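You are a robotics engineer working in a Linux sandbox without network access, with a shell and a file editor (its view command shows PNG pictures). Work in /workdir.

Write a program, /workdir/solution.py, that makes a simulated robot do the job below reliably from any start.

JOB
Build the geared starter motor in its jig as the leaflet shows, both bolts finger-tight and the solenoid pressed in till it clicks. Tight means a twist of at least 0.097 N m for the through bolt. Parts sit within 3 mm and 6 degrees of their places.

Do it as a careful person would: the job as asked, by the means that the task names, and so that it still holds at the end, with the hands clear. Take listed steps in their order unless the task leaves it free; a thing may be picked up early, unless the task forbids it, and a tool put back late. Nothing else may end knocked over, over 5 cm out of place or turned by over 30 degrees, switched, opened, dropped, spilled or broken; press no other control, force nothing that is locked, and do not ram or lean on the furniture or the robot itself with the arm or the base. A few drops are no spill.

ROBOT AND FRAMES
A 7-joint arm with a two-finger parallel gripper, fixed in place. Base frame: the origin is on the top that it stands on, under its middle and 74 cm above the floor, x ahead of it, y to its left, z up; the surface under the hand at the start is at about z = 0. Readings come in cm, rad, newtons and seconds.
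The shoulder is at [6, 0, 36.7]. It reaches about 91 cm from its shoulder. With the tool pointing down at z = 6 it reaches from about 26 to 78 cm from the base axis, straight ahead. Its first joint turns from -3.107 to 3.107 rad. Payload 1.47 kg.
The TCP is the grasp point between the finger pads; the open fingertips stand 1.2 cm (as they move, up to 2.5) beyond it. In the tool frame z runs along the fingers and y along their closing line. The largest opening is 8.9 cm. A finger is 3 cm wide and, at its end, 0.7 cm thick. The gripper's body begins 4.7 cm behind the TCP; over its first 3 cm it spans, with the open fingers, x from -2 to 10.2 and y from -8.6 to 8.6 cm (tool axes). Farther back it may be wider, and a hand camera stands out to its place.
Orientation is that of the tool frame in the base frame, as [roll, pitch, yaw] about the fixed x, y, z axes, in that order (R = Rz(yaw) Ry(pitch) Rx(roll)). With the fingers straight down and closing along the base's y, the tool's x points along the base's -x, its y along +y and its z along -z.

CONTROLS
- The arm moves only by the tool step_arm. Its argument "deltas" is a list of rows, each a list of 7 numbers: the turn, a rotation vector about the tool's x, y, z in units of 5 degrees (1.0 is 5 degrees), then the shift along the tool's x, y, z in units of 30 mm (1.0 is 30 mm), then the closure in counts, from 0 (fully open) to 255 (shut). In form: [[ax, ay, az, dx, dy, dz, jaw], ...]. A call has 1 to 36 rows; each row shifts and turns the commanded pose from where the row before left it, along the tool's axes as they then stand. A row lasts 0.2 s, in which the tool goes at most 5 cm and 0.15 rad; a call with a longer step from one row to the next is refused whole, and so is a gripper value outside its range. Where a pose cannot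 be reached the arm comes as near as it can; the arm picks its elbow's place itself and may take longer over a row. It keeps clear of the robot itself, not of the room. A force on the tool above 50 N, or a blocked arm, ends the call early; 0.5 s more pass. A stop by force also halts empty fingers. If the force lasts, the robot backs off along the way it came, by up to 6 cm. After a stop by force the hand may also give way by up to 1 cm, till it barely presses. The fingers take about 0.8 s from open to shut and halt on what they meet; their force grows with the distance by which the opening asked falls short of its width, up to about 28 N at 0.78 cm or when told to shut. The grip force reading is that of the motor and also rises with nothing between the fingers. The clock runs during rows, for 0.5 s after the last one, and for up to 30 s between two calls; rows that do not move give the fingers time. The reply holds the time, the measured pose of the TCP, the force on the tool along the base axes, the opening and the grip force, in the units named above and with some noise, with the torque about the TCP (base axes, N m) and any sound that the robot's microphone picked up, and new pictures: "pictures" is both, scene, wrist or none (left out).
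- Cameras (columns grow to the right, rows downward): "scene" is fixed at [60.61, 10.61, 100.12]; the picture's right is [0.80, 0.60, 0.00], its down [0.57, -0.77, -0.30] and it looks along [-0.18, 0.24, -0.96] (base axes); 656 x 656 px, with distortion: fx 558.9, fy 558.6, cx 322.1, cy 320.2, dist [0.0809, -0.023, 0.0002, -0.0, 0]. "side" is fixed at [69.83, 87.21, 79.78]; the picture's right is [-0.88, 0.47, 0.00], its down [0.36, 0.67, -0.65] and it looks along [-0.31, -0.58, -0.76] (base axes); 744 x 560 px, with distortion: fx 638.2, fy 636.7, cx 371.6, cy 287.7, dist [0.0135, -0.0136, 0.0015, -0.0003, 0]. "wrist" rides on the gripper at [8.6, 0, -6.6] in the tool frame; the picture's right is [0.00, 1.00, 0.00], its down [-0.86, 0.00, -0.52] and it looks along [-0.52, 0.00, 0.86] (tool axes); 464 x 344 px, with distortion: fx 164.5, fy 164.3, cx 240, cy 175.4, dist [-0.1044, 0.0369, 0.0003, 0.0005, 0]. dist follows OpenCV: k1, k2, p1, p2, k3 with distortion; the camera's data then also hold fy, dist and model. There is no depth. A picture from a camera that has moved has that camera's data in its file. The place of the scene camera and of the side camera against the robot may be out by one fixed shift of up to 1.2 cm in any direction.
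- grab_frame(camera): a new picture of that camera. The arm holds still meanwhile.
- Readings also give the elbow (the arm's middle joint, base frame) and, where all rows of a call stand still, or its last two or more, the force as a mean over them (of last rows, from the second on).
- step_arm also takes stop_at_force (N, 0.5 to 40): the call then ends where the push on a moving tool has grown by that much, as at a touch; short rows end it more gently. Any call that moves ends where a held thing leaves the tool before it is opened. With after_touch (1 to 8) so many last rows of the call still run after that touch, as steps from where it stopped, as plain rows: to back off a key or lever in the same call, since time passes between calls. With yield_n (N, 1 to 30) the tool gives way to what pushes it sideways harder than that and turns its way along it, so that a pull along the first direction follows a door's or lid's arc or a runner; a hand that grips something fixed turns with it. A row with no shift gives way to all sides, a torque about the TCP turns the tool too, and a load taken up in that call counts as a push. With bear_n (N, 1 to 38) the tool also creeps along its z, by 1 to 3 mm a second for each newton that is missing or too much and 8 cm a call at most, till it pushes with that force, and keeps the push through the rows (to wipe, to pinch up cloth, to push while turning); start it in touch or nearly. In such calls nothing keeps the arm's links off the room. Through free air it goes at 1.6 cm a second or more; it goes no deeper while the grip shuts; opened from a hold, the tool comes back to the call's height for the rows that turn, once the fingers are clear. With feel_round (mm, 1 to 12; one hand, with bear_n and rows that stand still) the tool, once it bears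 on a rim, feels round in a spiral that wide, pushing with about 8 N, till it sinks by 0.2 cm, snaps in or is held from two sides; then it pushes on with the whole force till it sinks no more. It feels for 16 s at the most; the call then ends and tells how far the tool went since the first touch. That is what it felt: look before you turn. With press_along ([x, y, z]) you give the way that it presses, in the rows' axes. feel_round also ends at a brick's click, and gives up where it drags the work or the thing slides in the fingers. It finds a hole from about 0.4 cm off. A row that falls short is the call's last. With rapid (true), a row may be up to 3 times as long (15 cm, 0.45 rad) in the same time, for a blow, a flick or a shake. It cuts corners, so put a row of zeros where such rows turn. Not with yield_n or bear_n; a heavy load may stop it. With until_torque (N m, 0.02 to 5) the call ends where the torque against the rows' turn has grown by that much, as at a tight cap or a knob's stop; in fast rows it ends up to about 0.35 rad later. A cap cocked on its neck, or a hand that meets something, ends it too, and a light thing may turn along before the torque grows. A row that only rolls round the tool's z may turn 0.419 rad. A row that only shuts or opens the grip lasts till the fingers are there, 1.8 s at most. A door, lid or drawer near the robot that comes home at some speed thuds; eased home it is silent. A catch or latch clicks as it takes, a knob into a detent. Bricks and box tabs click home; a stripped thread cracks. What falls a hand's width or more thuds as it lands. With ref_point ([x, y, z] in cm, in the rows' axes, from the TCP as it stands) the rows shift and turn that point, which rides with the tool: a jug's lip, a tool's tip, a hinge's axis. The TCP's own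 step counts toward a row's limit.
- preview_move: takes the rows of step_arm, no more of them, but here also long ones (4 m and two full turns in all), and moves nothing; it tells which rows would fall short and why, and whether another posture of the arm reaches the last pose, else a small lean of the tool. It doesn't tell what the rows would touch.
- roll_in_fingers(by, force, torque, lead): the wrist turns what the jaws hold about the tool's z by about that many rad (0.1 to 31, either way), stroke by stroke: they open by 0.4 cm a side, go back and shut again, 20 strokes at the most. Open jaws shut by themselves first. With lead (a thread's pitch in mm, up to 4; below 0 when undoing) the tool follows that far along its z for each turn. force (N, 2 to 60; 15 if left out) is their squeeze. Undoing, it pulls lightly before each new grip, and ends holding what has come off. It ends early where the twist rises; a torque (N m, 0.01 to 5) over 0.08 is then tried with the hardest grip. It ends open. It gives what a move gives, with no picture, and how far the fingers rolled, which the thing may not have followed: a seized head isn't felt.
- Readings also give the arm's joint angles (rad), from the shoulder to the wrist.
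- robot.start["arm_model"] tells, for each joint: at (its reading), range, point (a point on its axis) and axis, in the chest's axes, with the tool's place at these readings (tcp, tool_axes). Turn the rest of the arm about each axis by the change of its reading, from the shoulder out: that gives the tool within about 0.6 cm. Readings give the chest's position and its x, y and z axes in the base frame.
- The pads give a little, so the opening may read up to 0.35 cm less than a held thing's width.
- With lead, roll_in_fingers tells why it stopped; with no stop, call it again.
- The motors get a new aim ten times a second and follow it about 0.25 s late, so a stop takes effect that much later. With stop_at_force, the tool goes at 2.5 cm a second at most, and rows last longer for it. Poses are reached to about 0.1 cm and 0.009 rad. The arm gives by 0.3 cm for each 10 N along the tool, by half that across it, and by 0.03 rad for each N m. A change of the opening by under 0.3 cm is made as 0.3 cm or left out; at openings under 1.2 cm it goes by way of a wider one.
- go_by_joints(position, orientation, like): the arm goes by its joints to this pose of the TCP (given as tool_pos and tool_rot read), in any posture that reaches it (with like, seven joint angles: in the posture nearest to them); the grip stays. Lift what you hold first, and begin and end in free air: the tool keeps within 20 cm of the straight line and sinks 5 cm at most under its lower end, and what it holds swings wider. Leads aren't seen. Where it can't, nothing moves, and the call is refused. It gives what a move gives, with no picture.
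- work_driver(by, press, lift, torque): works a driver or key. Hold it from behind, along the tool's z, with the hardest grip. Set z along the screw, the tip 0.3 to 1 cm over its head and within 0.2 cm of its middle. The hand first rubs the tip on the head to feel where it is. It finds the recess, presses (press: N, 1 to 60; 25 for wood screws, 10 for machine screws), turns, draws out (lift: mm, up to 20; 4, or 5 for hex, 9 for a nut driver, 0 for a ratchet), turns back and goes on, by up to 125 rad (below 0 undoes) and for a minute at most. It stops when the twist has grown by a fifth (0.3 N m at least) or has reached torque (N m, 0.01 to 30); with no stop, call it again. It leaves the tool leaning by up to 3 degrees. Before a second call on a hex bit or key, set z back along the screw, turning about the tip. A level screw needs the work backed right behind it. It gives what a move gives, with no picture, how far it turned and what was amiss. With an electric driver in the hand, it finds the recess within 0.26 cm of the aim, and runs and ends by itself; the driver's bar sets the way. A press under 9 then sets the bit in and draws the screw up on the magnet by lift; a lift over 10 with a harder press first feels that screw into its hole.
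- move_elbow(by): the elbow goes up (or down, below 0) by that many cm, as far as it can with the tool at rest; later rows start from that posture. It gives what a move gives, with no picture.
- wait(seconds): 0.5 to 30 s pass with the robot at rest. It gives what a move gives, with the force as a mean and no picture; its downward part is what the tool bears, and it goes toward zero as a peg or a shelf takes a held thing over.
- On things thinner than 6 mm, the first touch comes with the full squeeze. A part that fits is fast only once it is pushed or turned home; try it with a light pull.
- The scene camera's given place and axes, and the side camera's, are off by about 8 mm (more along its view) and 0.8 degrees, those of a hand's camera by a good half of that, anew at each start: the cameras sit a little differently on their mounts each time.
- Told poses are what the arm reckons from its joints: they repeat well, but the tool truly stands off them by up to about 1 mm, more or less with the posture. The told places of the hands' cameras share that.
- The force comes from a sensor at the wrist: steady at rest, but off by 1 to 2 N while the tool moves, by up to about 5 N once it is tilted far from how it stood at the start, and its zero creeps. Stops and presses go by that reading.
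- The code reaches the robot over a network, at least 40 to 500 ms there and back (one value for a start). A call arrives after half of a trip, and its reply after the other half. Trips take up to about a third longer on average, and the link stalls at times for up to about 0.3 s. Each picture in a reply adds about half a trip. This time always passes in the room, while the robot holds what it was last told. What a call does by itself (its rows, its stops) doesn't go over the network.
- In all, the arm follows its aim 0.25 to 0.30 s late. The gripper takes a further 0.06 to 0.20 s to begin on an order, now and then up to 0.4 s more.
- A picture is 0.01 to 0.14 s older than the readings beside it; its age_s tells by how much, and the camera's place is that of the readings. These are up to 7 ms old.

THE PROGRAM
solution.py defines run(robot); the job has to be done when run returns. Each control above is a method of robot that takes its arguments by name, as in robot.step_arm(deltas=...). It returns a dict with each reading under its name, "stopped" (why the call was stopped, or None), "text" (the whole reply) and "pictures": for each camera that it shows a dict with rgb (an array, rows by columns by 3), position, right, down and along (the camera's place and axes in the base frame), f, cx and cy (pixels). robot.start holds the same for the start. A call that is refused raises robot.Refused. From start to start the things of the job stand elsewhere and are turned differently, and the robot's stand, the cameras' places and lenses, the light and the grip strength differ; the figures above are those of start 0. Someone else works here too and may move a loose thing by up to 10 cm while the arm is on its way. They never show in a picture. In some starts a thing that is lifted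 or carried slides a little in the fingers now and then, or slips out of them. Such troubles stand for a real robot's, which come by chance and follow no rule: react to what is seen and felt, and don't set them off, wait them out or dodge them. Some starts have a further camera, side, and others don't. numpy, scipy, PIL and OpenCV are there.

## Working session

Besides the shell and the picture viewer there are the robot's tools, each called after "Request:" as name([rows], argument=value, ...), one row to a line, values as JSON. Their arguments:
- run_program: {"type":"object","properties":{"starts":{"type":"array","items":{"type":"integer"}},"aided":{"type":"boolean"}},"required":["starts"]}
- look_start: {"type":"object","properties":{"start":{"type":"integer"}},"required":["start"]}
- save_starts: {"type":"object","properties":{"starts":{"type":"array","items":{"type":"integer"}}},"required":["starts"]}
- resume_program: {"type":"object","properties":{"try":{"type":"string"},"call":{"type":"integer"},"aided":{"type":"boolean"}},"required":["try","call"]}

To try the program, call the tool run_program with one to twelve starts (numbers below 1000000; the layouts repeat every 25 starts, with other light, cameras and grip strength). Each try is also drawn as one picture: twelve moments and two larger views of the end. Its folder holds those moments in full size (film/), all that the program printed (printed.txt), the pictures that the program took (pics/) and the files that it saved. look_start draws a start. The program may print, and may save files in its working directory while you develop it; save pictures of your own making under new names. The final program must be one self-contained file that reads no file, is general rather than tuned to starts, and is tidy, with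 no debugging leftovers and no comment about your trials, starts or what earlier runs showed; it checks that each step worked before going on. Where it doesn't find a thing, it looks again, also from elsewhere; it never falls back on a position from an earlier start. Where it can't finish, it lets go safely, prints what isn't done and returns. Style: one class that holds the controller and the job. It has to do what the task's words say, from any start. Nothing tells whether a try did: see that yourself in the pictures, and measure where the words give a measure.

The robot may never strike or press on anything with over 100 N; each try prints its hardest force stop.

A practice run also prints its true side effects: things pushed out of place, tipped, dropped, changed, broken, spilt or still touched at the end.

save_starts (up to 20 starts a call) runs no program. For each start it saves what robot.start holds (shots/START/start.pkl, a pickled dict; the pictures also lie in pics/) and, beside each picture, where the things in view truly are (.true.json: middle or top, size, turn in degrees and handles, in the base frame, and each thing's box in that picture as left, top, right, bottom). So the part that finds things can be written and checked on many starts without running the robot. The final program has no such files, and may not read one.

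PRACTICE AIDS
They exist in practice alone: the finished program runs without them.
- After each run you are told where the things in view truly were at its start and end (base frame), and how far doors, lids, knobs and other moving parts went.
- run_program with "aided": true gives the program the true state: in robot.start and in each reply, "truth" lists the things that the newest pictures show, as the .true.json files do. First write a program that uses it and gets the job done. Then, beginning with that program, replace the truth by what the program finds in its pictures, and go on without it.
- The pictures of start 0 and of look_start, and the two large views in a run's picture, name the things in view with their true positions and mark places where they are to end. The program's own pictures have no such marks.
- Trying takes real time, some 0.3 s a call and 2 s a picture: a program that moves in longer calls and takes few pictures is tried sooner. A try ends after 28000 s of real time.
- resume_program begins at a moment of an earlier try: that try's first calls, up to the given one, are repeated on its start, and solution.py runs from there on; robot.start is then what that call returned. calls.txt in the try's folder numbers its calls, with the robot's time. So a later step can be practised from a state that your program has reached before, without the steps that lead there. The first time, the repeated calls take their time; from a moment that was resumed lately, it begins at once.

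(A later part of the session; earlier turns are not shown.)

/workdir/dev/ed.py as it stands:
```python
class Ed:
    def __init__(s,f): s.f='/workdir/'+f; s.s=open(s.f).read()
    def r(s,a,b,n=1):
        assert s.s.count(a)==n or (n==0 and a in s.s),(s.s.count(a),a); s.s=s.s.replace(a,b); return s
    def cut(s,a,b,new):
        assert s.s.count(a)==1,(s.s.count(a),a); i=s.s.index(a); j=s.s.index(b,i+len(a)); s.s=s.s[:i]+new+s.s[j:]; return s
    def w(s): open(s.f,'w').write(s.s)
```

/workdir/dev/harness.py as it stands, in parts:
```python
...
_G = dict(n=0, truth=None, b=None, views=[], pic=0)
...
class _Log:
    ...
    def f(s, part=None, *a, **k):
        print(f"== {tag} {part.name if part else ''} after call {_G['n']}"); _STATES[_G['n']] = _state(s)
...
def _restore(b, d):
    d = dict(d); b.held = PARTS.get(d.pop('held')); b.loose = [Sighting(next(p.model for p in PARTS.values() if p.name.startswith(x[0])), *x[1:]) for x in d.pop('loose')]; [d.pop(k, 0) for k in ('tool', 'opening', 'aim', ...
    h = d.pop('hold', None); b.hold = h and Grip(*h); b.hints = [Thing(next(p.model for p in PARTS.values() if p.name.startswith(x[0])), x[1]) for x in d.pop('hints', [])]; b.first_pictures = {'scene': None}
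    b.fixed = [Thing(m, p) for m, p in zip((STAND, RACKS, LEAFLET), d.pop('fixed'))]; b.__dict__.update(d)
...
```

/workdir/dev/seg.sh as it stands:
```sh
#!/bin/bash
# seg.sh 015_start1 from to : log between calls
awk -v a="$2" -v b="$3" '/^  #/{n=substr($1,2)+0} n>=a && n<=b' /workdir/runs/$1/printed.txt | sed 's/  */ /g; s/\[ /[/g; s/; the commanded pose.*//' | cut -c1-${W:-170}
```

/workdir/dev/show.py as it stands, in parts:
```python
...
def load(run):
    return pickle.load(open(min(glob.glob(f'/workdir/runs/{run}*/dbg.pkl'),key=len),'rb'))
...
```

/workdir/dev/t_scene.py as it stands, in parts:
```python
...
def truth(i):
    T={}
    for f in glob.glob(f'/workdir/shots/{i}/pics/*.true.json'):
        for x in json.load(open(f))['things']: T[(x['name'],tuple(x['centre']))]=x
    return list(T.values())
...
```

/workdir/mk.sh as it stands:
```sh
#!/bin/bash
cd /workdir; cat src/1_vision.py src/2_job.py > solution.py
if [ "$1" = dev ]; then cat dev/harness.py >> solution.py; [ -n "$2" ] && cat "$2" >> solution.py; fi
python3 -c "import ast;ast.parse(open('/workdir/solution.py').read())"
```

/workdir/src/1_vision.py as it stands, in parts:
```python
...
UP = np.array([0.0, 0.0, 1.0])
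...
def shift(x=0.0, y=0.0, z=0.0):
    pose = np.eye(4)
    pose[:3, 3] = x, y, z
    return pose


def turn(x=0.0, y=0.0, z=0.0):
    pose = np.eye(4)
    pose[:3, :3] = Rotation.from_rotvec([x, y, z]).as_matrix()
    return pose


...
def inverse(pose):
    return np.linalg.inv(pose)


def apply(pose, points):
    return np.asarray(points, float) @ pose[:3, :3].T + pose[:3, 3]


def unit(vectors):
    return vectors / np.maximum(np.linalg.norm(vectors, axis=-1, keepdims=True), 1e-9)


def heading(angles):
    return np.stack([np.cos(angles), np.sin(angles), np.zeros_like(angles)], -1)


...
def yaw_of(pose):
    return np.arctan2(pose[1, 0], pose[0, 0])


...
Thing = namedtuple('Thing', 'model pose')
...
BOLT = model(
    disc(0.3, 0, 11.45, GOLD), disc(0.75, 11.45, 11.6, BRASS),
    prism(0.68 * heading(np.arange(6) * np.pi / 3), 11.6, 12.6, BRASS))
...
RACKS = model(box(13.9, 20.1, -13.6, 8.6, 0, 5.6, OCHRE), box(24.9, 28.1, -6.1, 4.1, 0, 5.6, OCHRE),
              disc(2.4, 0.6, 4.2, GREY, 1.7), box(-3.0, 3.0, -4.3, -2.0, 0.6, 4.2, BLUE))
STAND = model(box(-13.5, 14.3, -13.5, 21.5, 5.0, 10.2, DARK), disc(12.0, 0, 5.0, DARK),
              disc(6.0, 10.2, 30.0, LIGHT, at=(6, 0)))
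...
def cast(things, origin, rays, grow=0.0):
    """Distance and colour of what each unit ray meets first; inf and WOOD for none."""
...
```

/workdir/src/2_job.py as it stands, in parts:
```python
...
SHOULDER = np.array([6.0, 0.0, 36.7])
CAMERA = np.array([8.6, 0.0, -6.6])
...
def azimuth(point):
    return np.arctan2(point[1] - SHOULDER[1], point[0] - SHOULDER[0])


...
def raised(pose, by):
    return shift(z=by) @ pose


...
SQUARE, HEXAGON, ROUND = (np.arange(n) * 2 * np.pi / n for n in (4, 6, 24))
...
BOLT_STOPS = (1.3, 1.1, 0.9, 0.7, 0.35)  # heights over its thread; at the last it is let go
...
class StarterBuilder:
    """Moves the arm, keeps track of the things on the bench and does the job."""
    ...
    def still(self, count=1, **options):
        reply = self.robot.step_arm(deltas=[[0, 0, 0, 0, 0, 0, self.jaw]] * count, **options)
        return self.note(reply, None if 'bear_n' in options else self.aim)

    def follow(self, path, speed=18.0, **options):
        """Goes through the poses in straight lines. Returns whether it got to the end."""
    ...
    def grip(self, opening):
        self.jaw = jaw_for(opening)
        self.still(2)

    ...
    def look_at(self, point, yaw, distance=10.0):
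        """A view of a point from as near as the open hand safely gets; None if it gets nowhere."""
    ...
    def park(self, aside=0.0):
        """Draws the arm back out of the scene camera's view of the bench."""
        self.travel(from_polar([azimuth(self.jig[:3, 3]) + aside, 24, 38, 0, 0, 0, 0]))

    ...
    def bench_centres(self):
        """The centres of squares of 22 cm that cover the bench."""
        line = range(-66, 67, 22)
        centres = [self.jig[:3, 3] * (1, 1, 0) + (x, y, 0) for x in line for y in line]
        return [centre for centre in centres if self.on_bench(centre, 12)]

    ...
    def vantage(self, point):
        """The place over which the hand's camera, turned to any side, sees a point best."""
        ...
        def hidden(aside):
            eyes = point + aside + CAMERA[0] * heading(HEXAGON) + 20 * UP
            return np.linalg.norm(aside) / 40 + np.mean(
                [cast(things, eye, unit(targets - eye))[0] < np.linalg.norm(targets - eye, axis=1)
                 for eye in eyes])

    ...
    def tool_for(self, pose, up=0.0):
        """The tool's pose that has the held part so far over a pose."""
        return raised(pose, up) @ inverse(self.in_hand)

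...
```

```bash
cd /workdir && PYTHONPATH=dev python - <<'EOF'
from ed import Ed
e=Ed('src/2_job.py')
e.r("BOLT_STOPS = (1.3, 1.1, 0.9, 0.7, 0.35)  # heights over its thread; at the last it is let go\n",
    "BOLT_STOPS = (1.4, 1.2, 1.0, 0.8, 0.6)  # heights over its thread\n")
e.r('''    def let_go(self):
''','''    def set_on_thread(self, home):
        """Lets the chamfer lead the held bolt's tip on to the thread. Dropped there it may jump."""
        bottom = self.tool_for(home, -0.12)[2, 3]
        for _ in range(3):
            if self.follow([raised(self.aim, bottom - self.aim[2, 3])], 0.6, stop_at_force=8):
                break

    def let_go(self):
''')
e.r('''does not go into its seat')
''','''does not go into its seat')
        if part.model is BOLT and not goal.short and not self.reply['stopped']:
            self.set_on_thread(self.jig @ goal.pose)
''')
e.w()
EOF
cat dev/mkres.py; python - <<'EOF' > dev/x_res.py
import pickle,base64
D=pickle.load(open('/workdir/runs/040_start4/dbg.pkl','rb'))
s=D['pics'][396]['state']; s['jig']=[f[2] for f in D['fits'] if f[0]==396 and f[1]=='jig'][0]
seat=D['pics'][406]['state']['built']['through bolt 1']
print("import base64\n_ST,_SEAT=pickle.loads(base64.b64decode(%r))"%base64.b64encode(pickle.dumps((s,seat))))
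print('''
def _main(b):
    _restore(b,_ST); part=b.held; rng=np.random.default_rng(2); home=b.jig@_SEAT; ih=b.in_hand
    for i in range(50):
        off=rng.normal(0,.06,2)*(i>0); h=shift(*off)@home
        for up in BOLT_STOPS[2:]: b.follow([b.tool_for(h,up)],1.1,stop_at_force=8)
        e=(b.tool@ih-home)[:3,3]; n=_G['n']
        b.set_on_thread(h); n=_G['n']-n; f=(b.tool@ih-home)[:3,3]; F=b.reply['wrist_force']; w=b.opening
        b.grip(2.0); b.still(2,pictures='wrist')
        T=[t for t in _G['truth'] if t['name'] in ('through bolt','end cover') and t['centre'][0]>28]
        print('RES',i,e[:2].round(2),n,f.round(2),F,w,*[(t['foot_top_z'][0],t['tilt']) for t in T],T[0]['yaw'])
        if T[0]['tilt']>3 or T[-1]['tilt']>3: break
        b.follow([b.tool_for(home,0.0)],1.0); b.grip(-1)
        for _ in range(3):
            if b.follow([raised(b.tool_for(home),1.3)],1.0,stop_at_force=12): break
        else: print('RES stuck'); break
        if b.opening<1: print('RES pulled off'); break
''')
EOF
./mk.sh dev dev/x_res.py
```

```text
import sys,pickle,base64
d=pickle.load(open(f'/workdir/runs/{sys.argv[1]}/dbg.pkl','rb'));n=int(sys.argv[2])
s=d['states'].get(n) or d['pics'][n]['state']
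print('import base64\n_ST=pickle.loads(base64.b64decode(%r))'%base64.b64encode(pickle.dumps(s)))
print('''def _main(b):
    _restore(b, _ST); StarterBuilder.find_jig = StarterBuilder.calibrate_hand_camera = lambda s: None; b.work()''')
```

Request:
resume_program(try="040_start4", call=399, aided=true)

```text
start 4: the program ran to its end; ended at 1183 s after 25 calls; force stops 1, the hardest at 50 N; side effects: none; picture: runs/043_start4/film.png
truly, at the start (base frame, cm): drive shaft middle [55.1, 1.4, 3.5], turned 134.0 degrees; planet gear middle [35.6, -6.2, 0.5], turned 166.0 degrees; planet gear middle [33.3, -21.9, 0.5], turned 122.0 degrees; planet gear middle [76.5, -12.1, 0.5], turned -51.0 degrees; ring gear middle [60.1, -11.4, 1.2], turned 71.0 degrees; gear shield middle [67.8, -16.6, 0.7], turned 84.0 degrees; armature middle [27.4, -6.6, 7.6], turned 135.0 degrees; field casing middle [50.5, -31.1, 4.1], turned 85.0 degrees; brush plate middle [67.4, -33.3, 0.7], turned -86.0 degrees; end cover middle [58.5, -45.4, 1.6], turned 56.0 degrees; through bolt middle [27.4, 6.9, 6.3], turned 135.0 degrees; through bolt middle [22.8, 2.3, 6.3], turned 135.0 degrees; solenoid middle [38.4, 4.4, 7.9], turned 135.0 degrees; leaflet middle [27.2, -37.3, 13.3], turned 129.0 degrees
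truly, at the end (base frame, cm): drive shaft middle [43.2, -14.9, 4.5], turned 135.0 degrees; planet gear middle [42.2, -15.8, 7.5], turned 83.0 degrees; planet gear middle [44.5, -15.2, 7.5], turned 126.0 degrees; planet gear middle [42.8, -13.6, 7.5], turned -127.0 degrees; ring gear middle [43.2, -14.8, 7.2], turned 71.0 degrees; gear shield middle [43.2, -14.9, 8.8], turned 156.0 degrees; armature middle [43.2, -14.9, 11.9], turned 133.0 degrees; field casing middle [43.2, -14.9, 10.1], turned 87.0 degrees; brush plate middle [43.2, -14.9, 14.9], turned -135.0 degrees; end cover middle [43.2, -14.8, 16.1], turned 135.0 degrees; through bolt middle [27.4, 6.9, 6.3], turned 135.0 degrees; through bolt middle [40.6, -12.0, 12.3], turned 105.0 degrees; solenoid middle [38.4, 4.4, 7.9], turned 135.0 degrees; leaflet middle [27.2, -37.3, 13.3], turned 129.0 degrees
```

```bash
cd /workdir && grep -E "^RES|CRASH|Error|limit|heard" runs/043_start4/printed.txt | sed 's/  */ /g; s/\[ /[/g; s/\([^0-9]\)0\./\1./g; s/, / /g; s/RES //' | cut -c1-150
```

```text
 #4 t1150.5 step delt=6 stop=8 p [39.74 -11.88 20.36] F [.0 .0 -.2] Tz .01 w 1.2 28.0 e 66 stops so far: 1 the hardest at 50 N stopped in row 6: the f
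0 [-.04 -.06] 2 [.39 .14 .03] [-1.1 .2 3.3] 1.2 (14.5 0) (5.9 3) 135.0
1 [.03 -.15] 1 [-.01 -.15 -.05] [-.1 -.4 -.1] 1.48 (14.5 0) (6.0 3) 137.0
2 [.08 .12] 1 [.09 .14 .02] [-.7 -.4 3.3] 1.2 (14.5 0) (6.0 4) 135.0
```

```bash
cd /workdir && W=330 dev/seg.sh 043_start4 1 8 | sed 's/the commanded pose is now the measured one//'
```

```text
 #1 t1146.1 step delt=3 stop=8 p [39.64, -11.88, 21.25] F [0.2, -0.7, -0.1] Tz 0.0 w 1.2 28.0 e 66
 #2 t1147.2 step delt=1 stop=8 p [39.58, -12.0, 21.04] F [0.0, -0.5, 0.1] Tz 0.0 w 1.2 27.5 e 66
 #3 t1148.3 step delt=1 stop=8 p [39.57, -11.98, 20.8] F [-0.1, 0.2, 0.2] Tz 0.02 w 1.2 27.9 e 66
 #4 t1150.5 step delt=6 stop=8 p [39.74, -11.88, 20.36] F [0.0, 0.0, -0.2] Tz 0.01 w 1.2 28.0 e 66 stops so far: 1, the hardest at 50 N stopped in row 6: the force on the tool passed its limit at 50 N (the readings are from after the stop)
 #5 t1151.7 step delt=2 stop=8 p [39.82, -11.84, 20.28] F [-1.1, 0.2, 3.3] Tz 0.02 w 1.2 28.3 e 66 stops so far: 1, the hardest at 50 N
 #6 t1153.2 step delt=2 p [39.8, -11.83, 20.16] F [0.0, -0.2, 0.0] Tz 0.01 w 2.0 0.0 e 66 stops so far: 1, the hardest at 50 N
 #7 t1154.6 step delt=2 pict=wrist p [39.8, -11.82, 20.16] F [0.1, -0.2, 0.0] Tz 0.01 w 2.0 0.1 e 66 stops so far: 1, the hardest at 50 N
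RES 0 [-0.04 -0.06] 2 [0.39 0.14 0.03] [-1.1, 0.2, 3.3] 1.2 (14.5, 0) (5.9, 3) 135.0
 #8 t1156.1 step delt=2 p [39.61, -11.94, 20.06] F [-0.1, -0.5, 0.2] Tz 0.0 w 2.0 0.1 e 66 stops so far: 1, the hardest at 50 N
```

```bash
cd /workdir && PYTHONPATH=dev python - <<'EOF'
from ed import Ed
e=Ed('src/2_job.py')
e.r('''        """Lets the chamfer lead the held bolt's tip on to the thread. Dropped there it may jump."""
        bottom = self.tool_for(home, -0.12)[2, 3]
        for _ in range(3):
            if self.follow([raised(self.aim, bottom - self.aim[2, 3])], 0.6, stop_at_force=8):
                break
''','''        """Lets the chamfer lead the held bolt's tip on to the thread, as it may jump if dropped
        there. Where the tip is pushed aside, it is set in anew a little further that way."""
        for _ in range(4):
            if self.follow([self.tool_for(home, -0.08)], 0.3, stop_at_force=15):
                return
            home = shift(*0.05 * unit((self.tool @ self.in_hand - home)[:2, 3])) @ home
            self.follow([self.tool_for(home, BOLT_STOPS[-1])], 1.1, stop_at_force=15)
''')
e.w()
EOF
sed -i 's/if T\[0\]\[.tilt.\]>3 or T\[-1\]\[.tilt.\]>3: break/if T[0]["tilt"]>1 or T[-1]["tilt"]>1: break/' dev/x_res.py; grep -n -A3 "^def unit" src/1_vision.py; ./mk.sh dev dev/x_res.py
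```

```text
50:def unit(vectors):
51-    return vectors / np.maximum(np.linalg.norm(vectors, axis=-1, keepdims=True), 1e-9)
52-
53-
```

Request:
resume_program(try="040_start4", call=399, aided=true)

```text
start 4: the program ran to its end; ended at 1374 s after 135 calls; force stops 0; side effects: none; picture: runs/044_start4/film.png
truly, at the start (base frame, cm): drive shaft middle [55.1, 1.4, 3.5], turned 134.0 degrees; planet gear middle [35.6, -6.2, 0.5], turned 166.0 degrees; planet gear middle [33.3, -21.9, 0.5], turned 122.0 degrees; planet gear middle [76.5, -12.1, 0.5], turned -51.0 degrees; ring gear middle [60.1, -11.4, 1.2], turned 71.0 degrees; gear shield middle [67.8, -16.6, 0.7], turned 84.0 degrees; armature middle [27.4, -6.6, 7.6], turned 135.0 degrees; field casing middle [50.5, -31.1, 4.1], turned 85.0 degrees; brush plate middle [67.4, -33.3, 0.7], turned -86.0 degrees; end cover middle [58.5, -45.4, 1.6], turned 56.0 degrees; through bolt middle [27.4, 6.9, 6.3], turned 135.0 degrees; through bolt middle [22.8, 2.3, 6.3], turned 135.0 degrees; solenoid middle [38.4, 4.4, 7.9], turned 135.0 degrees; leaflet middle [27.2, -37.3, 13.3], turned 129.0 degrees
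truly, at the end (base frame, cm): field casing middle [43.2, -14.8, 10.1], turned 87.0 degrees; brush plate middle [43.1, -14.9, 14.9], turned -133.0 degrees; end cover middle [43.1, -15.0, 16.1], turned 136.0 degrees; through bolt middle [27.4, 6.9, 6.3], turned 135.0 degrees; through bolt middle [40.1, -12.1, 12.3], turned 103.0 degrees; solenoid middle [38.4, 4.4, 7.9], turned 135.0 degrees; leaflet middle [27.2, -37.3, 13.3], turned 129.0 degrees
```

```bash
cd /workdir && cat > dev/res.sh <<'EOF'
#!/bin/bash
grep -E "^RES|CRASH|Error|stopped in|heard" /workdir/runs/$1*/printed.txt | sed 's/ step delt.* p / /; s/ Tz.*stopped in row [0-9]*: the force on the tool//; s/(the readings.*//; s/by as much.*//; s/  */ /g; s/\[ /[/g; s/\([^0-9]\)0\./\1./g; s/, / /g; s/RES //; s/(14.5 0) (5.6 0)/ok/' | cut -c1-150
EOF
chmod +x dev/res.sh; dev/res.sh 044
```

```text
0 [. -.08] 1 [.05 .05 -.06] [2.1 .9 -3.0] 1.2 ok 135.0
1 [-.08 -.19] 1 [.02 .05 .05] [.2 3.8 3.2] 1.2 ok 134.0
2 [.12 .04] 1 [.06 .05 -.05] [-1.3 .0 2.8] 1.2 ok 135.0
3 [.02 .05] 1 [-.04 .1 .02] [.1 -.7 -.3] 1.2 ok 135.0
4 [-.01 .03] 1 [.04 .08 .01] [-.3 2.5 2.8] 1.2 ok 136.0
5 [.02 -.12] 1 [-.06 .03 -.08] [-3.1 3.8 2.8] 1.2 ok 135.0
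6 [-.07 -.06] 1 [.01 .07 -.03] [2.2 1.9 1.8] 1.2 ok 134.0
7 [-.03 .02] 1 [-.03 .07 -.02] [.8 2.3 .3] 1.2 ok 135.0
 #76 t1273.1 [39.61 -11.94 20.41] F [.0 -.2 -.1] Tz .0 w 1.2 28.2 e 66 stopped in row 11
8 [-.03 -.12] 3 [-.02 .04 -.01] [-.2 2.2 2.8] 1.2 ok 135.0
 #83 t1285.8 [39.64 -11.9 20.1] F [1.5 1.4 .2] Tz .03 w 1.2 28.1 e 66 stopped in row 4
9 [-.02 -.01] 1 [.03 .1 -.13] [1.2 3.2 .6] 1.2 ok 135.0
10 [-. .02] 1 [. .07 -.04] [.1 2.2 .1] 1.2 ok 136.0
11 [. .1] 1 [-.02 .06 .07] [-2.3 .4 5.9] 1.2 ok 136.0
12 [-.16 .06] 1 [-.08 -.01 -.03] [-1.0 .3 3.4] 1.2 ok 135.0
13 [.07 -.04] 1 [-.03 -.02 -.04] [-1.5 2.3 1.5] 1.2 ok 135.0
14 [-.13 -.02] 1 [-.14 -.16 .09] [.0 .0 3.2] 1.2 (14.5 0) (6.0 3) 136.0
```

```bash
cd /workdir; W=100 dev/seg.sh 031_start73 210 213 | grep "#"; python - <<'EOF' > dev/x_res2.py
import pickle,base64
D=pickle.load(open('/workdir/runs/031_start73/dbg.pkl','rb'))
s=D['pics'][210]['state']; s['jig']=[f[2] for f in D['fits'] if f[0]==210 and f[1]=='jig'][0]
seat=D['pics'][216]['state']['built']['through bolt 1']
print("import base64\n_ST,_SEAT=pickle.loads(base64.b64decode(%r))"%base64.b64encode(pickle.dumps((s,seat))))
t=open('/workdir/dev/x_res.py').read()
print(t[t.index('def _main'):].replace("t['centre'][0]>28","t['centre'][2]>9").replace("rng.normal(0,.06,2)","rng.normal(0,.03,2)").replace("BOLT_STOPS[2:]","BOLT_STOPS").replace("range(50)","range(30)"))
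EOF
./mk.sh dev dev/x_res2.py
```

```text
 #210 t458.7 step delt=1 pict=wrist p [24.75, -26.5, 33.14] F [0.0, -0.5, 0.6] Tz 0.0 w 1.21 27.9 e 
 #211 t459.9 step delt=2 p [24.65, -26.57, 31.75] F [-0.1, 0.0, 0.6] Tz -0.01 w 1.21 27.9 e 66
 #212 t467.7 step delt=36 stop=8 p [24.7, -26.46, 24.33] F [0.4, -0.3, 1.0] Tz 0.01 w 1.21 28.3 e 66
 #213 t471.7 step delt=17 stop=8 p [24.68, -26.43, 20.72] F [0.0, -1.0, 0.8] Tz 0.0 w 1.21 28.1 e 66
```

Request:
resume_program(try="031_start73", call=212, aided=true)

```text
start 73: the program ran to its end; ended at 887 s after 332 calls; force stops 0; side effects: starter bolt is still touched; picture: runs/045_start73/film.png
truly, at the start (base frame, cm): drive shaft middle [42.3, -18.1, 3.5], turned 2.0 degrees; planet gear middle [15.6, -24.0, 0.5], turned -83.0 degrees; planet gear middle [42.5, -44.5, 0.5], turned -47.0 degrees; planet gear middle [16.1, -37.7, 0.5], turned 88.0 degrees; ring gear middle [39.7, -37.0, 1.2], turned -170.0 degrees; gear shield middle [45.3, -64.2, 0.7], turned -17.0 degrees; armature middle [19.7, -14.0, 7.6], turned 90.0 degrees; field casing middle [27.4, -44.0, 4.1], turned -173.0 degrees; brush plate middle [41.3, -51.7, 0.7], turned -154.0 degrees; end cover middle [32.3, -63.3, 1.6], turned -13.0 degrees; through bolt middle [29.2, -4.5, 6.3], turned 90.0 degrees; through bolt middle [22.8, -4.5, 6.3], turned 90.0 degrees; solenoid middle [35.3, -14.0, 7.9], turned 90.0 degrees; leaflet middle [-3.1, -40.5, 13.3], turned 98.0 degrees
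truly, at the end (base frame, cm): drive shaft middle [25.0, -31.0, 4.5], turned -32.0 degrees; planet gear middle [25.7, -32.2, 7.5], turned 39.0 degrees; planet gear middle [23.7, -31.0, 7.5], turned 12.0 degrees; planet gear middle [25.7, -29.9, 7.5], turned -18.0 degrees; ring gear middle [25.0, -31.1, 7.2], turned 130.0 degrees; gear shield middle [25.0, -31.1, 8.8], turned -33.0 degrees; armature middle [25.0, -31.0, 11.9], turned 89.0 degrees; field casing middle [25.1, -31.1, 10.1], turned -174.0 degrees; brush plate middle [25.0, -31.1, 14.9], turned 180.0 degrees; end cover middle [25.0, -31.0, 16.1], turned 90.0 degrees; through bolt middle [29.2, -4.5, 6.3], turned 90.0 degrees; through bolt middle [25.0, -26.9, 13.2], turned 60.0 degrees; solenoid middle [35.3, -14.0, 7.9], turned 90.0 degrees; leaflet middle [-3.1, -40.5, 13.3], turned 98.0 degrees
```

```bash
cd /workdir && dev/res.sh 045; python - <<'EOF'
import pickle
D=pickle.load(open('/workdir/runs/040_start53/dbg.pkl','rb')); last=None
for n in sorted(D['pics']):
    t=[(t['centre'],t['yaw']) for t in D['pics'][n]['truth'] or [] if t['name']=='leaflet']
    f=D['pics'][n]['state']['fixed']; e=f[2][:2,3].round(0).tolist() if len(f)>2 else None
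    if t and (t,e)!=last: print(n,t,e); last=(t,e)
EOF
```

```text
0 [-.06 .01] 1 [-. -.06 -.05] [1.3 -1.3 -.1] 1.21 ok 90.0
1 [-.08 -.04] 1 [-.02 -.02 .02] [.1 2.4 2.1] 1.21 ok 90.0
2 [.02 .05] 1 [-.03 . .07] [-2.8 -1.5 1.8] 1.21 ok 90.0
 #33 t510.7 [24.75 -26.53 20.17] F [-.4 -2.2 1.0] Tz -.02 w 1.21 27.8 e 66 stopped in row 3
3 [.05 .03] 1 [.07 -.03 .05] [-.3 -.1 2.9] 1.21 ok 90.0
4 [-.03 -.06] 1 [-.05 -.03 .1 ] [-1.9 2.0 6.9] 1.21 ok 90.0
5 [.09 -.04] 1 [.05 .02 -.07] [.0 -.3 1.1] 1.21 ok 89.0
6 [-.03 -. ] 1 [-.03 -.01 .03] [.2 -.1 .7] 1.21 ok 90.0
7 [-. -.] 1 [-.02 -. .01] [-.7 .9 3.9] 1.21 ok 90.0
8 [.06 .01] 1 [.03 .02 -.07] [.0 -.6 1.0] 1.21 ok 90.0
9 [.07 .01] 1 [.04 -.02 -.05] [-1.2 .5 3.8] 1.21 ok 89.0
10 [.06 .05] 1 [.01 -. -.03] [-.8 .5 3.7] 1.21 ok 90.0
11 [-. .03] 1 [-.06 -. -. ] [-.4 -.4 .9] 1.21 ok 90.0
12 [-.14 -.01] 1 [-.01 -.04 .03] [1.0 .7 1.4] 1.21 ok 90.0
13 [.03 -.03] 1 [.08 -.06 -. ] [-1.7 1.1 3.9] 1.21 ok 90.0
14 [-.16 -.04] 1 [-.05 . -.07] [1.6 .8 -.2] 1.21 ok 90.0
15 [.04 .02] 1 [-.03 .04 .04] [-1.1 .9 3.6] 1.21 ok 89.0
16 [-.02 .03] 1 [-.07 .02 -.05] [-.4 -.2 .6] 1.21 ok 90.0
17 [.07 .09] 1 [-.03 .03 .08] [-1.3 1.2 3.6] 1.21 ok 90.0
18 [-.03 .04] 1 [-.04 .03 .09] [-1.8 2.3 6.6] 1.21 ok 90.0
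19 [.03 .02] 1 [.02 .03 -.1 ] [.2 .3 2.1] 1.21 ok 90.0
20 [.07 .08] 1 [.03 -.01 .01] [-.9 -2.5 2.5] 1.21 ok 90.0
21 [.01 -.05] 1 [.05 -.06 .03] [.5 .2 1.0] 1.21 ok 90.0
22 [.03 .04] 1 [.05 -.04 .02] [-.3 -2.2 2.7] 1.21 ok 90.0
 #254 t788.2 [24.71 -26.48 20.17] F [.5 -.3 .4] Tz .01 w 1.21 28.2 e 66 stopped in row 4
23 [-.01 . ] 1 [-.04 .04 -.03] [-.2 .8 3.8] 1.21 ok 90.0
24 [-.1 .1] 1 [-.07 .03 .02] [2.8 .0 .1] 1.21 ok 90.0
25 [.07 -.02] 1 [.07 -.05 .1 ] [-1.6 2.3 6.5] 1.21 ok 90.0
26 [.01 .07] 1 [.01 -.01 -.09] [1.0 -2.5 .3] 1.21 ok 90.0
27 [-.01 .01] 1 [.01 -.02 -.01] [.1 .6 4.5] 1.21 ok 90.0
28 [.09 .03] 1 [-.01 .01 -.05] [-3.8 .8 4.5] 1.21 ok 90.0
29 [.08 -. ] 1 [-. .03 -.02] [-1.1 .3 4.0] 1.21 ok 90.0
6 [([-8.2, -44.9, 13.3], 99.0)] None
10 [([-8.2, -44.9, 13.3], 99.0)] [-1.0, -44.0]
24 [([-8.2, -44.9, 13.3], 99.0)] [1.0, -44.0]
```

```bash
cd /workdir; ./mk.sh; cd dev && python - <<'EOF'
import pickle,numpy as np
D=pickle.load(open('/workdir/runs/040_start53/dbg.pkl','rb')); last=None
print([n for n in sorted(D['pics']) if not D['pics'][n]['wrist']])
for n in sorted(D['pics']):
    f=D['pics'][n]['state']['fixed']
    e=(f[2][:2,3].round(0).tolist(),round(np.degrees(np.arctan2(f[2][1,0],f[2][0,0])))) if len(f)>2 else None
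    if e!=last: print(n,e); last=e
EOF
cd ..; grep -E "^  #" runs/040_start53/printed.txt | awk '{n=substr($1,2)+0} n>=160 && n<=200' | grep -v "pict=" | sed 's/  */ /g; s/ Tz.* e / e /; s/ t[0-9.]* / /' | cut -c1-110
```

```text
[2, 6, 7, 8, 104, 105, 132, 133, 136, 137, 206, 207, 232, 233, 236, 237, 273, 274, 296, 297, 300, 301]
10 ([-1.0, -44.0], 96)
24 ([1.0, -44.0], 96)
 #161 step delt=17 p [24.09, -20.78, 17.11] F [0.0, -0.3, -0.3] e 49 [-2.072, -1.196, 1.332, 2.803, 1.223, 1.2
 #162 step delt=7 p [34.96, -33.17, 19.05] F [-0.2, -0.2, -0.2] e 50
 #163 move by=30 p [34.89, -33.23, 19.13] F [-0.1, -0.2, 0.1] e 64 out of reach, approached as far as the arm 
 #164 step delt=6 p [26.87, -22.25, 19.06] F [-0.2, -0.3, -0.1] e 63
 #165 move by=30 p [26.9, -22.28, 19.02] F [0.0, -0.2, -0.1] e 66 out of reach, approached as far as the arm c
 #166 step delt=5 p [19.98, -14.02, 18.97] F [-0.2, 0.0, -0.2] e 57
 #168 step delt=10 p [25.43, -34.72, 17.45] F [-0.2, 0.0, -0.2] e 66
 #169 step delt=10 p [19.92, -58.04, 15.89] F [0.1, 0.0, -0.3] e 55
 #170 move by=30 p [19.93, -58.04, 15.91] F [-0.5, 0.0, -0.7] e 57 out of reach, approached as far as the arm 
 #172 step delt=15 p [-1.0, -31.44, 18.45] F [-0.2, -0.1, -0.3] e 66
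 #174 step delt=11 p [23.96, -30.81, 17.18] F [-0.2, -0.1, -0.2] e 66
 #175 step delt=10 p [42.02, -14.02, 16.07] F [0.0, 0.0, -0.5] e 66
 #177 step delt=10 p [47.12, -34.14, 16.07] F [0.0, 0.1, -0.1] e 61
 #178 step delt=10 p [41.9, -58.1, 16.03] F [0.3, -0.2, 0.0] e 50
 #180 step delt=16 p [6.81, -42.18, 20.47] F [0.1, -0.3, 0.1] e 66
 #181 step delt=16 p [-2.0, -14.03, 24.97] F [0.1, -0.2, -0.5] e 49
 #183 step delt=14 p [-0.34, -46.24, 21.98] F [0.0, -0.1, 0.1] e 66
 #185 step delt=12 p [1.27, -55.02, 17.86] F [0.4, 0.7, -0.3] e 62
 #186 step delt=11 p [3.41, -62.94, 14.04] F [-0.3, -0.2, -0.2] e 54
 #188 step delt=11 p [3.48, -60.9, 15.44] F [0.3, 0.3, -0.3] e 58
 #189 step delt=10 p [3.56, -59.06, 16.53] F [0.0, -0.4, -0.2] e 60
 #191 step delt=11 p [3.43, -61.13, 18.59] F [-0.7, 0.0, -0.3] e 58
 #192 step delt=10 p [3.41, -62.96, 19.96] F [0.2, -0.5, -0.3] e 54
 #193 move by=30 p [3.38, -63.01, 20.01] F [-0.2, -0.2, -0.4] e 56 out of reach, approached as far as the arm 
 #195 step delt=14 p [4.4, -64.29, 11.31] F [0.1, -0.2, -0.4] e 45
 #197 step delt=10 p [4.31, -64.18, 19.95] F [0.3, -0.2, -0.9] e 49
 #198 step delt=14 p [2.87, -62.14, 21.75] F [0.1, -0.1, -0.4] e 57
 #200 step delt=19 p [2.82, -62.12, 18.66] F [0.1, -0.1, -0.3] e 57
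```

```bash
cd /workdir/dev && O=0 Z=0.62 C=3 python show.py 040_start53 8 104 132 206 236 296
```

```text
(no output)
```

View /workdir/dev/a.png

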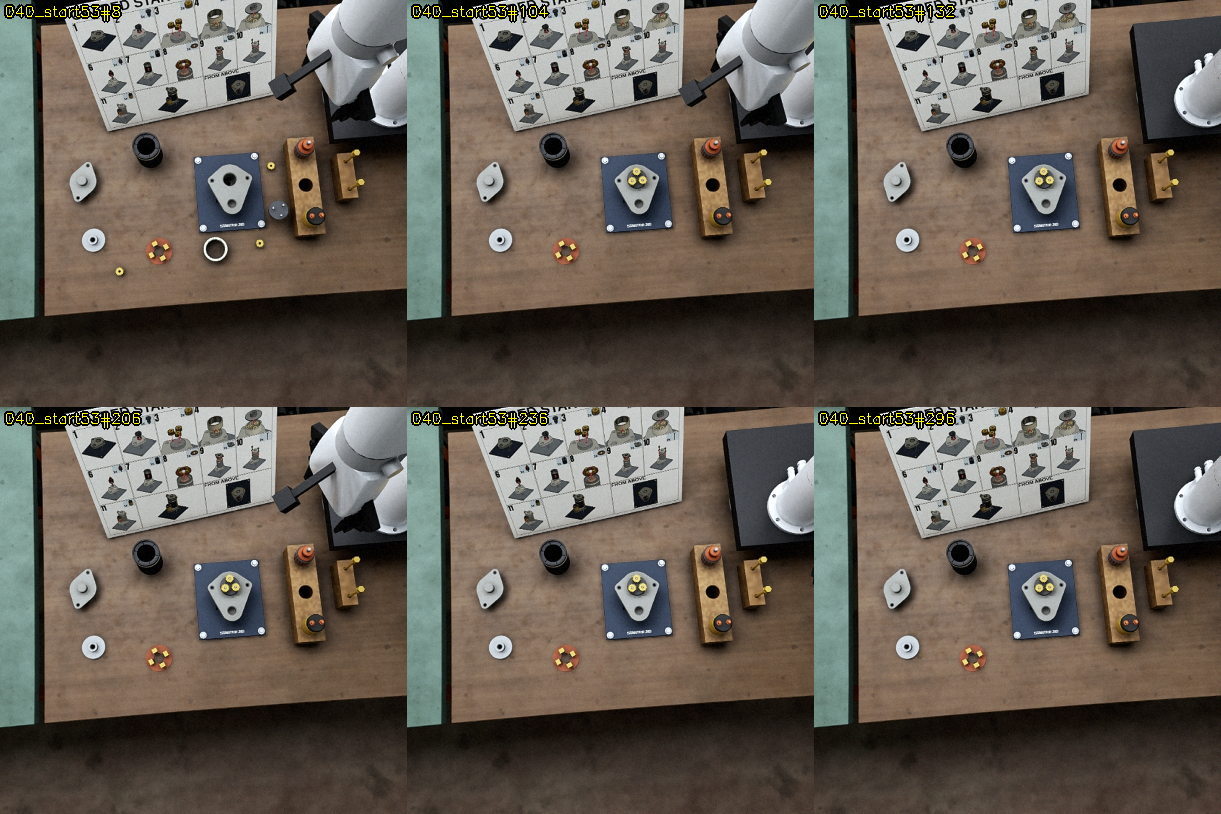

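```bash
cd /workdir; grep -E "^  #" runs/040_start53/printed.txt | awk '{n=substr($1,2)+0} n>=350' | grep -v "pict=" | sed 's/  */ /g; s/ Tz.* e / e /; s/ step delt=/ /' | cut -c1-130; ls runs/040_start53/film; cd dev; O=0 Z=0.7 C=4 python show.py 040_start53 $(python - <<'EOF'
import pickle
D=pickle.load(open('/workdir/runs/040_start53/dbg.pkl','rb'))
print(*[n for n in sorted(D['pics']) if n>330][-12:])
EOF
)
```

```text
 #350 t879.1 12 p [35.9, -58.62, 12.89] F [-0.3, -0.1, 0.0] e 55
 #351 t882.0 11 p [38.89, -73.14, 14.03] F [-0.7, -0.4, 0.1] e 44
 #353 t886.4 14 p [48.96, -39.78, 15.01] F [-0.4, -0.3, 0.0] e 60
 #354 t889.6 13 p [42.02, -14.1, 16.01] F [-0.3, -0.4, -0.2] e 66
 #356 t895.4 20 p [19.66, 22.75, 15.8] F [-0.2, -0.5, 0.0] e 65
 #357 t898.2 19 p [1.57, 19.45, 15.67] F [-0.3, -0.3, 0.1] e 62 [1.045, -0.656, 0.915, 2.971, 0.644, 0.944, -0.478] out of reach, 
 #358 t900.9 10 p [-3.83, 42.99, 17.61] F [-0.3, -0.6, 0.2] e 62
 #359 t902.2 move by=30 p [-3.84, 42.97, 17.65] F [-0.4, -0.6, -0.1] e 63 out of reach, approached as far as the arm can: row 1
 #360 t905.1 8 p [-8.37, 24.63, 16.43] F [-0.5, -0.2, 0.0] e 65
 #361 t905.9 7 p [-8.38, 24.4, 16.44] F [-0.4, -0.4, 0.1] e 65 [0.129, 0.358, 1.93, 2.677, -0.435, 0.887, 0.344] out of reach, app
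 #362 t908.0 7 p [-16.39, 37.92, 18.44] F [0.8, -1.7, 1.4] e 61
 #363 t909.1 move by=30 p [-16.35, 37.89, 18.47] F [0.5, -0.4, 0.2] e 63 out of reach, approached as far as the arm can: row 1
 #364 t912.6 14 p [15.23, 30.31, 16.9] F [-0.5, -0.7, 0.1] e 66
 #365 t915.9 13 p [23.49, 9.98, 15.47] F [-0.4, -0.5, 0.0] e 66
 #367 t919.3 9 p [42.13, 8.01, 16.0] F [-0.3, -0.4, 0.0] e 66
 #369 t921.9 5 p [42.06, 8.05, 20.05] F [-0.3, -0.4, -0.2] e 66
 #370 t924.7 11 p [42.05, 7.99, 30.02] F [-0.5, -0.5, -0.5] e 66
00_0s.png
01_30s.png
02_83s.png
03_123s.png
04_178s.png
05_247s.png
06_367s.png
07_502s.png
08_580s.png
09_674s.png
10_788s.png
11_925s.png
```

View /workdir/dev/a.png

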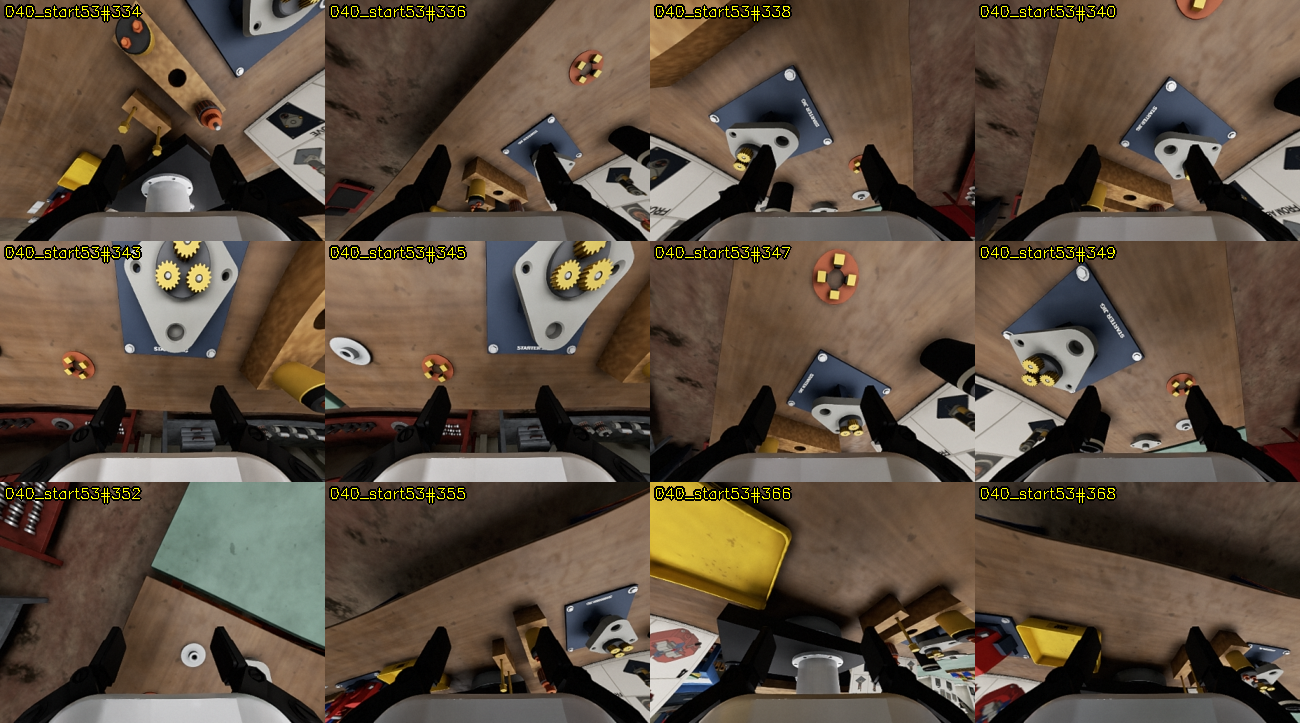

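```bash
cd /workdir && PYTHONPATH=dev python - <<'EOF'
from ed import Ed
e=Ed('src/2_job.py')
e.r('''def jaw_for(opening):''','''def radius_of(point):
    return np.linalg.norm(point[:2] - SHOULDER[:2])


def jaw_for(opening):''')
e.r("np.r_[azimuth(point), np.linalg.norm(point[:2] - SHOULDER[:2]), point[2],\n                 yaw_of(turn(*-lean) @ local), lean]","np.r_[azimuth(point), radius_of(point), point[2], yaw_of(turn(*-lean) @ local), lean]")
e.r("abs(np.linalg.norm(spot[:2] - SHOULDER[:2]) - 47)","abs(radius_of(spot) - 47)")
e.r("ROLL_LIMIT = 2.7\n","ROLL_LIMIT = 2.7\nINNERMOST = 15.0  # for places nearer to its first joint the arm would swing far round\n")
e.r('''            self.park(aside)
            new, old''','''            with suppress(Trouble):
                self.park(aside)
            new, old''')
e.r('''            view = self.look_at(centre, 0.0, 16.0)
''','''            view = self.look_at(centre, 0.0, 16.0) if radius_of(centre) > INNERMOST else None
''')
e.r('''        def hidden(aside):
            eyes = point + aside + CAMERA[0] * heading(HEXAGON) + 20 * UP
            return np.linalg.norm(aside) / 40 + np.mean(
''','''        def hidden(place):
            eyes = place + CAMERA[0] * heading(HEXAGON) + 20 * UP
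            return (radius_of(place) < INNERMOST) + np.linalg.norm(place - point) / 40 + np.mean(
''')
e.r("return point + min([np.zeros(3), *(10 * heading(ROUND[::2]))], key=hidden)","return min([point, *(point + 10 * heading(ROUND[::2]))], key=hidden)")
e.w()
EOF
grep -n "radius_of" src/*.py | cut -c1-140; ./mk.sh; cat > dev/t_sweep.py <<'EOF'
from t_scene import *
exec(open('/workdir/src/2_job.py').read())
seen=set()
for i in range(25):
    a=[x for x in truth(i) if x['name']=='armature'][0]
    b=StarterBuilder.__new__(StarterBuilder); b.jig=shift(*a['centre'][:2])@turn(z=np.radians(a['yaw']))@shift(-16.96,-5.32)
    k=tuple(b.jig[:2,3].round().astype(int).tolist())
    if k in seen: continue
    seen.add(k); C=[c for c in b.bench_centres() if radius_of(c)>INNERMOST]
    b.built={}; b.held=None; b.loose=[]; b.fixed=[Thing(STAND,np.eye(4)),Thing(RACKS,b.jig)]
    A=sorted((round(np.degrees(azimuth(c))),round(radius_of(c)),apply(inverse(b.jig),c)[:2].round().astype(int).tolist()) for c in C)
    # lead points that the search would accept
    G=[p for p in apply(b.jig,[(x,y,.5) for x in range(-43,49,3) for y in range(-30,21,3)]) if radius_of(p)<26 and cast(b.fixed,p+50*UP,-UP[None])[0][0]>=44]
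    V=[b.vantage(p) for p in G]; az=[round(np.degrees(azimuth(v))) for v in V]
    print(k,A[0],A[-1],'vantage',min(az),max(az),round(min(map(radius_of,V))))
EOF
cd dev && python t_sweep.py
```

```text
src/2_job.py:18:def radius_of(point):
src/2_job.py:36:    return np.r_[azimuth(point), radius_of(point), point[2], yaw_of(turn(*-lean) @ local), lean]
src/2_job.py:666:            view = self.look_at(centre, 0.0, 16.0) if radius_of(centre) > INNERMOST else None
src/2_job.py:689:            return (radius_of(place) < INNERMOST) + np.linalg.norm(place - point) / 40 + np.mean(
src/2_job.py:766:            handy = 0.5 * min(12 - abs(radius_of(spot) - 47), 0)
(25, 34) (-28, 21, [-44, 0]) (95, 34, [0, 22]) vantage -37 97 16
(42, 6) (-118, 18, [-47, 16]) (41, 77, [47, 16]) vantage -97 39 16
(20, -36) (-120, 16, [22, 22]) (30, 16, [44, 0]) vantage -121 45 16
(43, -15) (-45, 52, [-16, 16]) (63, 33, [47, -16]) vantage -53 70 15
(30, 29) (-82, 15, [-44, 22]) (88, 73, [44, 22]) vantage -87 88 15
(41, 30) (6, 79, [-44, 22]) (107, 31, [44, 0]) vantage 30 97 17
(47, -4) (-38, 79, [-47, 16]) (101, 18, [47, 16]) vantage -27 83 16
(25, -31) (-95, 31, [0, 22]) (34, 23, [44, 0]) vantage -88 51 15
(46, 25) (2, 84, [-44, 22]) (99, 25, [44, 0]) vantage 17 106 16
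(43, -8) (-41, 79, [-47, 16]) (116, 16, [47, 16]) vantage -40 81 15
(47, -11) (-41, 84, [-47, 16]) (60, 38, [47, -16]) vantage -39 85 16
```

```bash
cd /workdir && PYTHONPATH=dev python - <<'EOF'
from ed import Ed
e=Ed('src/2_job.py')
e.r('''        for centre in centres:
            view = self.look_at(centre, 0.0, 16.0) if''','''        for centre in apply(self.jig, [(x, y, 0) for x in (0, -17, 17, -34, 34) for y in (-19, -5, 9)]):
            view = self.look_at(centre, 0.0, 16.0) if''')
e.w()
EOF
sed -n '/    def leads/,/    def inspect/p' src/2_job.py; sed -n '/^def traces/,/^def [a-z_]*(/p' src/1_vision.py; sed -i 's/C=\[c for c in b.bench_centres() if/C=[c for c in apply(b.jig, [(x, y, 0) for x in (0, -17, 17, -34, 34) for y in (-19, -5, 9)]) if/' dev/t_sweep.py; cd dev; python t_sweep.py | cut -d v -f1
```

```text
    def leads(self, part):
        """Points at which a part may be: where it was last, where the fixed cameras show
        something new, and then wherever any camera shows its colours."""
        hints = [middle_of(hint) for hint in self.hints if hint.model is part.model]
        yield from (point for point in hints if np.linalg.norm((point - self.tool[:3, 3])[:2]) < 7)
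        centres = sorted(self.bench_centres(), key=lambda centre: np.linalg.norm(centre - self.tool[:3, 3]))
        for aside in (0.0, -0.9, 0.9):
            with suppress(Trouble):
                self.park(aside)
            new, old = [], []
            for camera, earlier in self.first_pictures.items():
                view = self.aligned_overview(camera)
                if camera == 'scene' and not aside:
                    self.fixed[2] = self.find_leaflet(view)
                new += self.traces_of(part, view, centres, earlier)
                old += self.traces_of(part, view, centres)
            yield from new[:1] + hints + old[:1] + new[1:] + old[1:]
        for centre in apply(self.jig, [(x, y, 0) for x in (0, -17, 17, -34, 34) for y in (-19, -5, 9)]):
            view = self.look_at(centre, 0.0, 16.0) if radius_of(centre) > INNERMOST else None
            if view is not None:
                yield from self.traces_of(part, view, [centre])

    def search(self, part):
        tried = []
        for point in self.leads(part):
            roofed = cast(self.fixed, point + 50 * UP, -UP[None])[0][0] < 44
            fresh = all(np.linalg.norm(point - old) > 3 for old in tried)
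            if fresh and self.on_bench(point, 3) and not roofed:
                tried.append(point)
                if self.inspect(part, point):
                    self.hint_at(part.model)
                    return True
        print(f'The {part.name} is not to be seen.')
        return False

    def vantage(self, point):
        """The place over which the hand's camera, turned to any side, sees a point best."""
        things, targets = self.things(), point + heading(HEXAGON)

        def hidden(place):
            eyes = place + CAMERA[0] * heading(HEXAGON) + 20 * UP
            return (radius_of(place) < INNERMOST) + np.linalg.norm(place - point) / 40 + np.mean(
                [cast(things, eye, unit(targets - eye))[0] < np.linalg.norm(targets - eye, axis=1)
                 for eye in eyes])

        return min([point, *(point + 10 * heading(ROUND[::2]))], key=hidden)

    def inspect(self, part, point):
def traces(view, shape, centres, known, supports, earlier=None):
    """Points round the centres where the view has the colours of a part, the likeliest first.
    It leaves out what is known, given as sets of points, and what is as in an earlier picture."""
    mask = np.ones(view.image.shape[:2], np.float32)
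    if earlier is not None:
        now, then = (cv2.GaussianBlur(image, (0, 0), 1) + 30 for image in (view.image, earlier))
        mask *= np.abs(np.log(now / then)).max(-1) > 0.1
    for points in known:
        cv2.fillConvexPoly(mask, cv2.convexHull(np.int32(project(view, points) + 0.5)), 0)
    view, eye = view._replace(maps=[mask * colour for colour in view.maps]), view.pose[:3, 3]
    fits = [fit for centre in centres for fit in
            colour_search(view, shape, stances(shape, centre + UP, (0, 1.5, np.pi)), 11.5, count=2)]
    points = []
    for fit in sorted(fits, key=lambda fit: -fit.score):
        sight = middle_of(Thing(shape, fit.pose)) - eye
        depth = min(cast(supports, eye, unit(sight[None]))[0][0] - 1, np.linalg.norm(sight))
        point = eye + depth * unit(sight)
        if fit.score > 0.15 and all(np.linalg.norm(point - other) > 4 for other in points):
            points.append(point)
    return points


def share_in_view(view, thing, others):
(25, 34) (0, 24, [-34, -5]) (82, 69, [34, 9]) 
(42, 6) (-54, 26, [-34, -5]) (35, 65, [34, 9]) 
(20, -36) (-86, 70, [-34, 9]) (-3, 33, [34, -19]) 
(43, -15) (-40, 71, [-34, 9]) (40, 35, [34, -19]) 
(30, 29) (-18, 16, [-34, 9]) (77, 65, [34, 9]) 
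(41, 30) (17, 72, [-34, 9]) (89, 49, [34, -19]) 
(47, -4) (-31, 68, [-34, 9]) (53, 17, [34, 9]) 
(25, -31) (-81, 66, [-34, 9]) (7, 24, [34, -5]) 
(46, 25) (12, 76, [-34, 9]) (82, 44, [34, -19]) 
(43, -8) (-35, 67, [-34, 9]) (50, 26, [34, -5]) 
(47, -11) (-36, 72, [-34, 9]) (41, 40, [34, -19]) 
```

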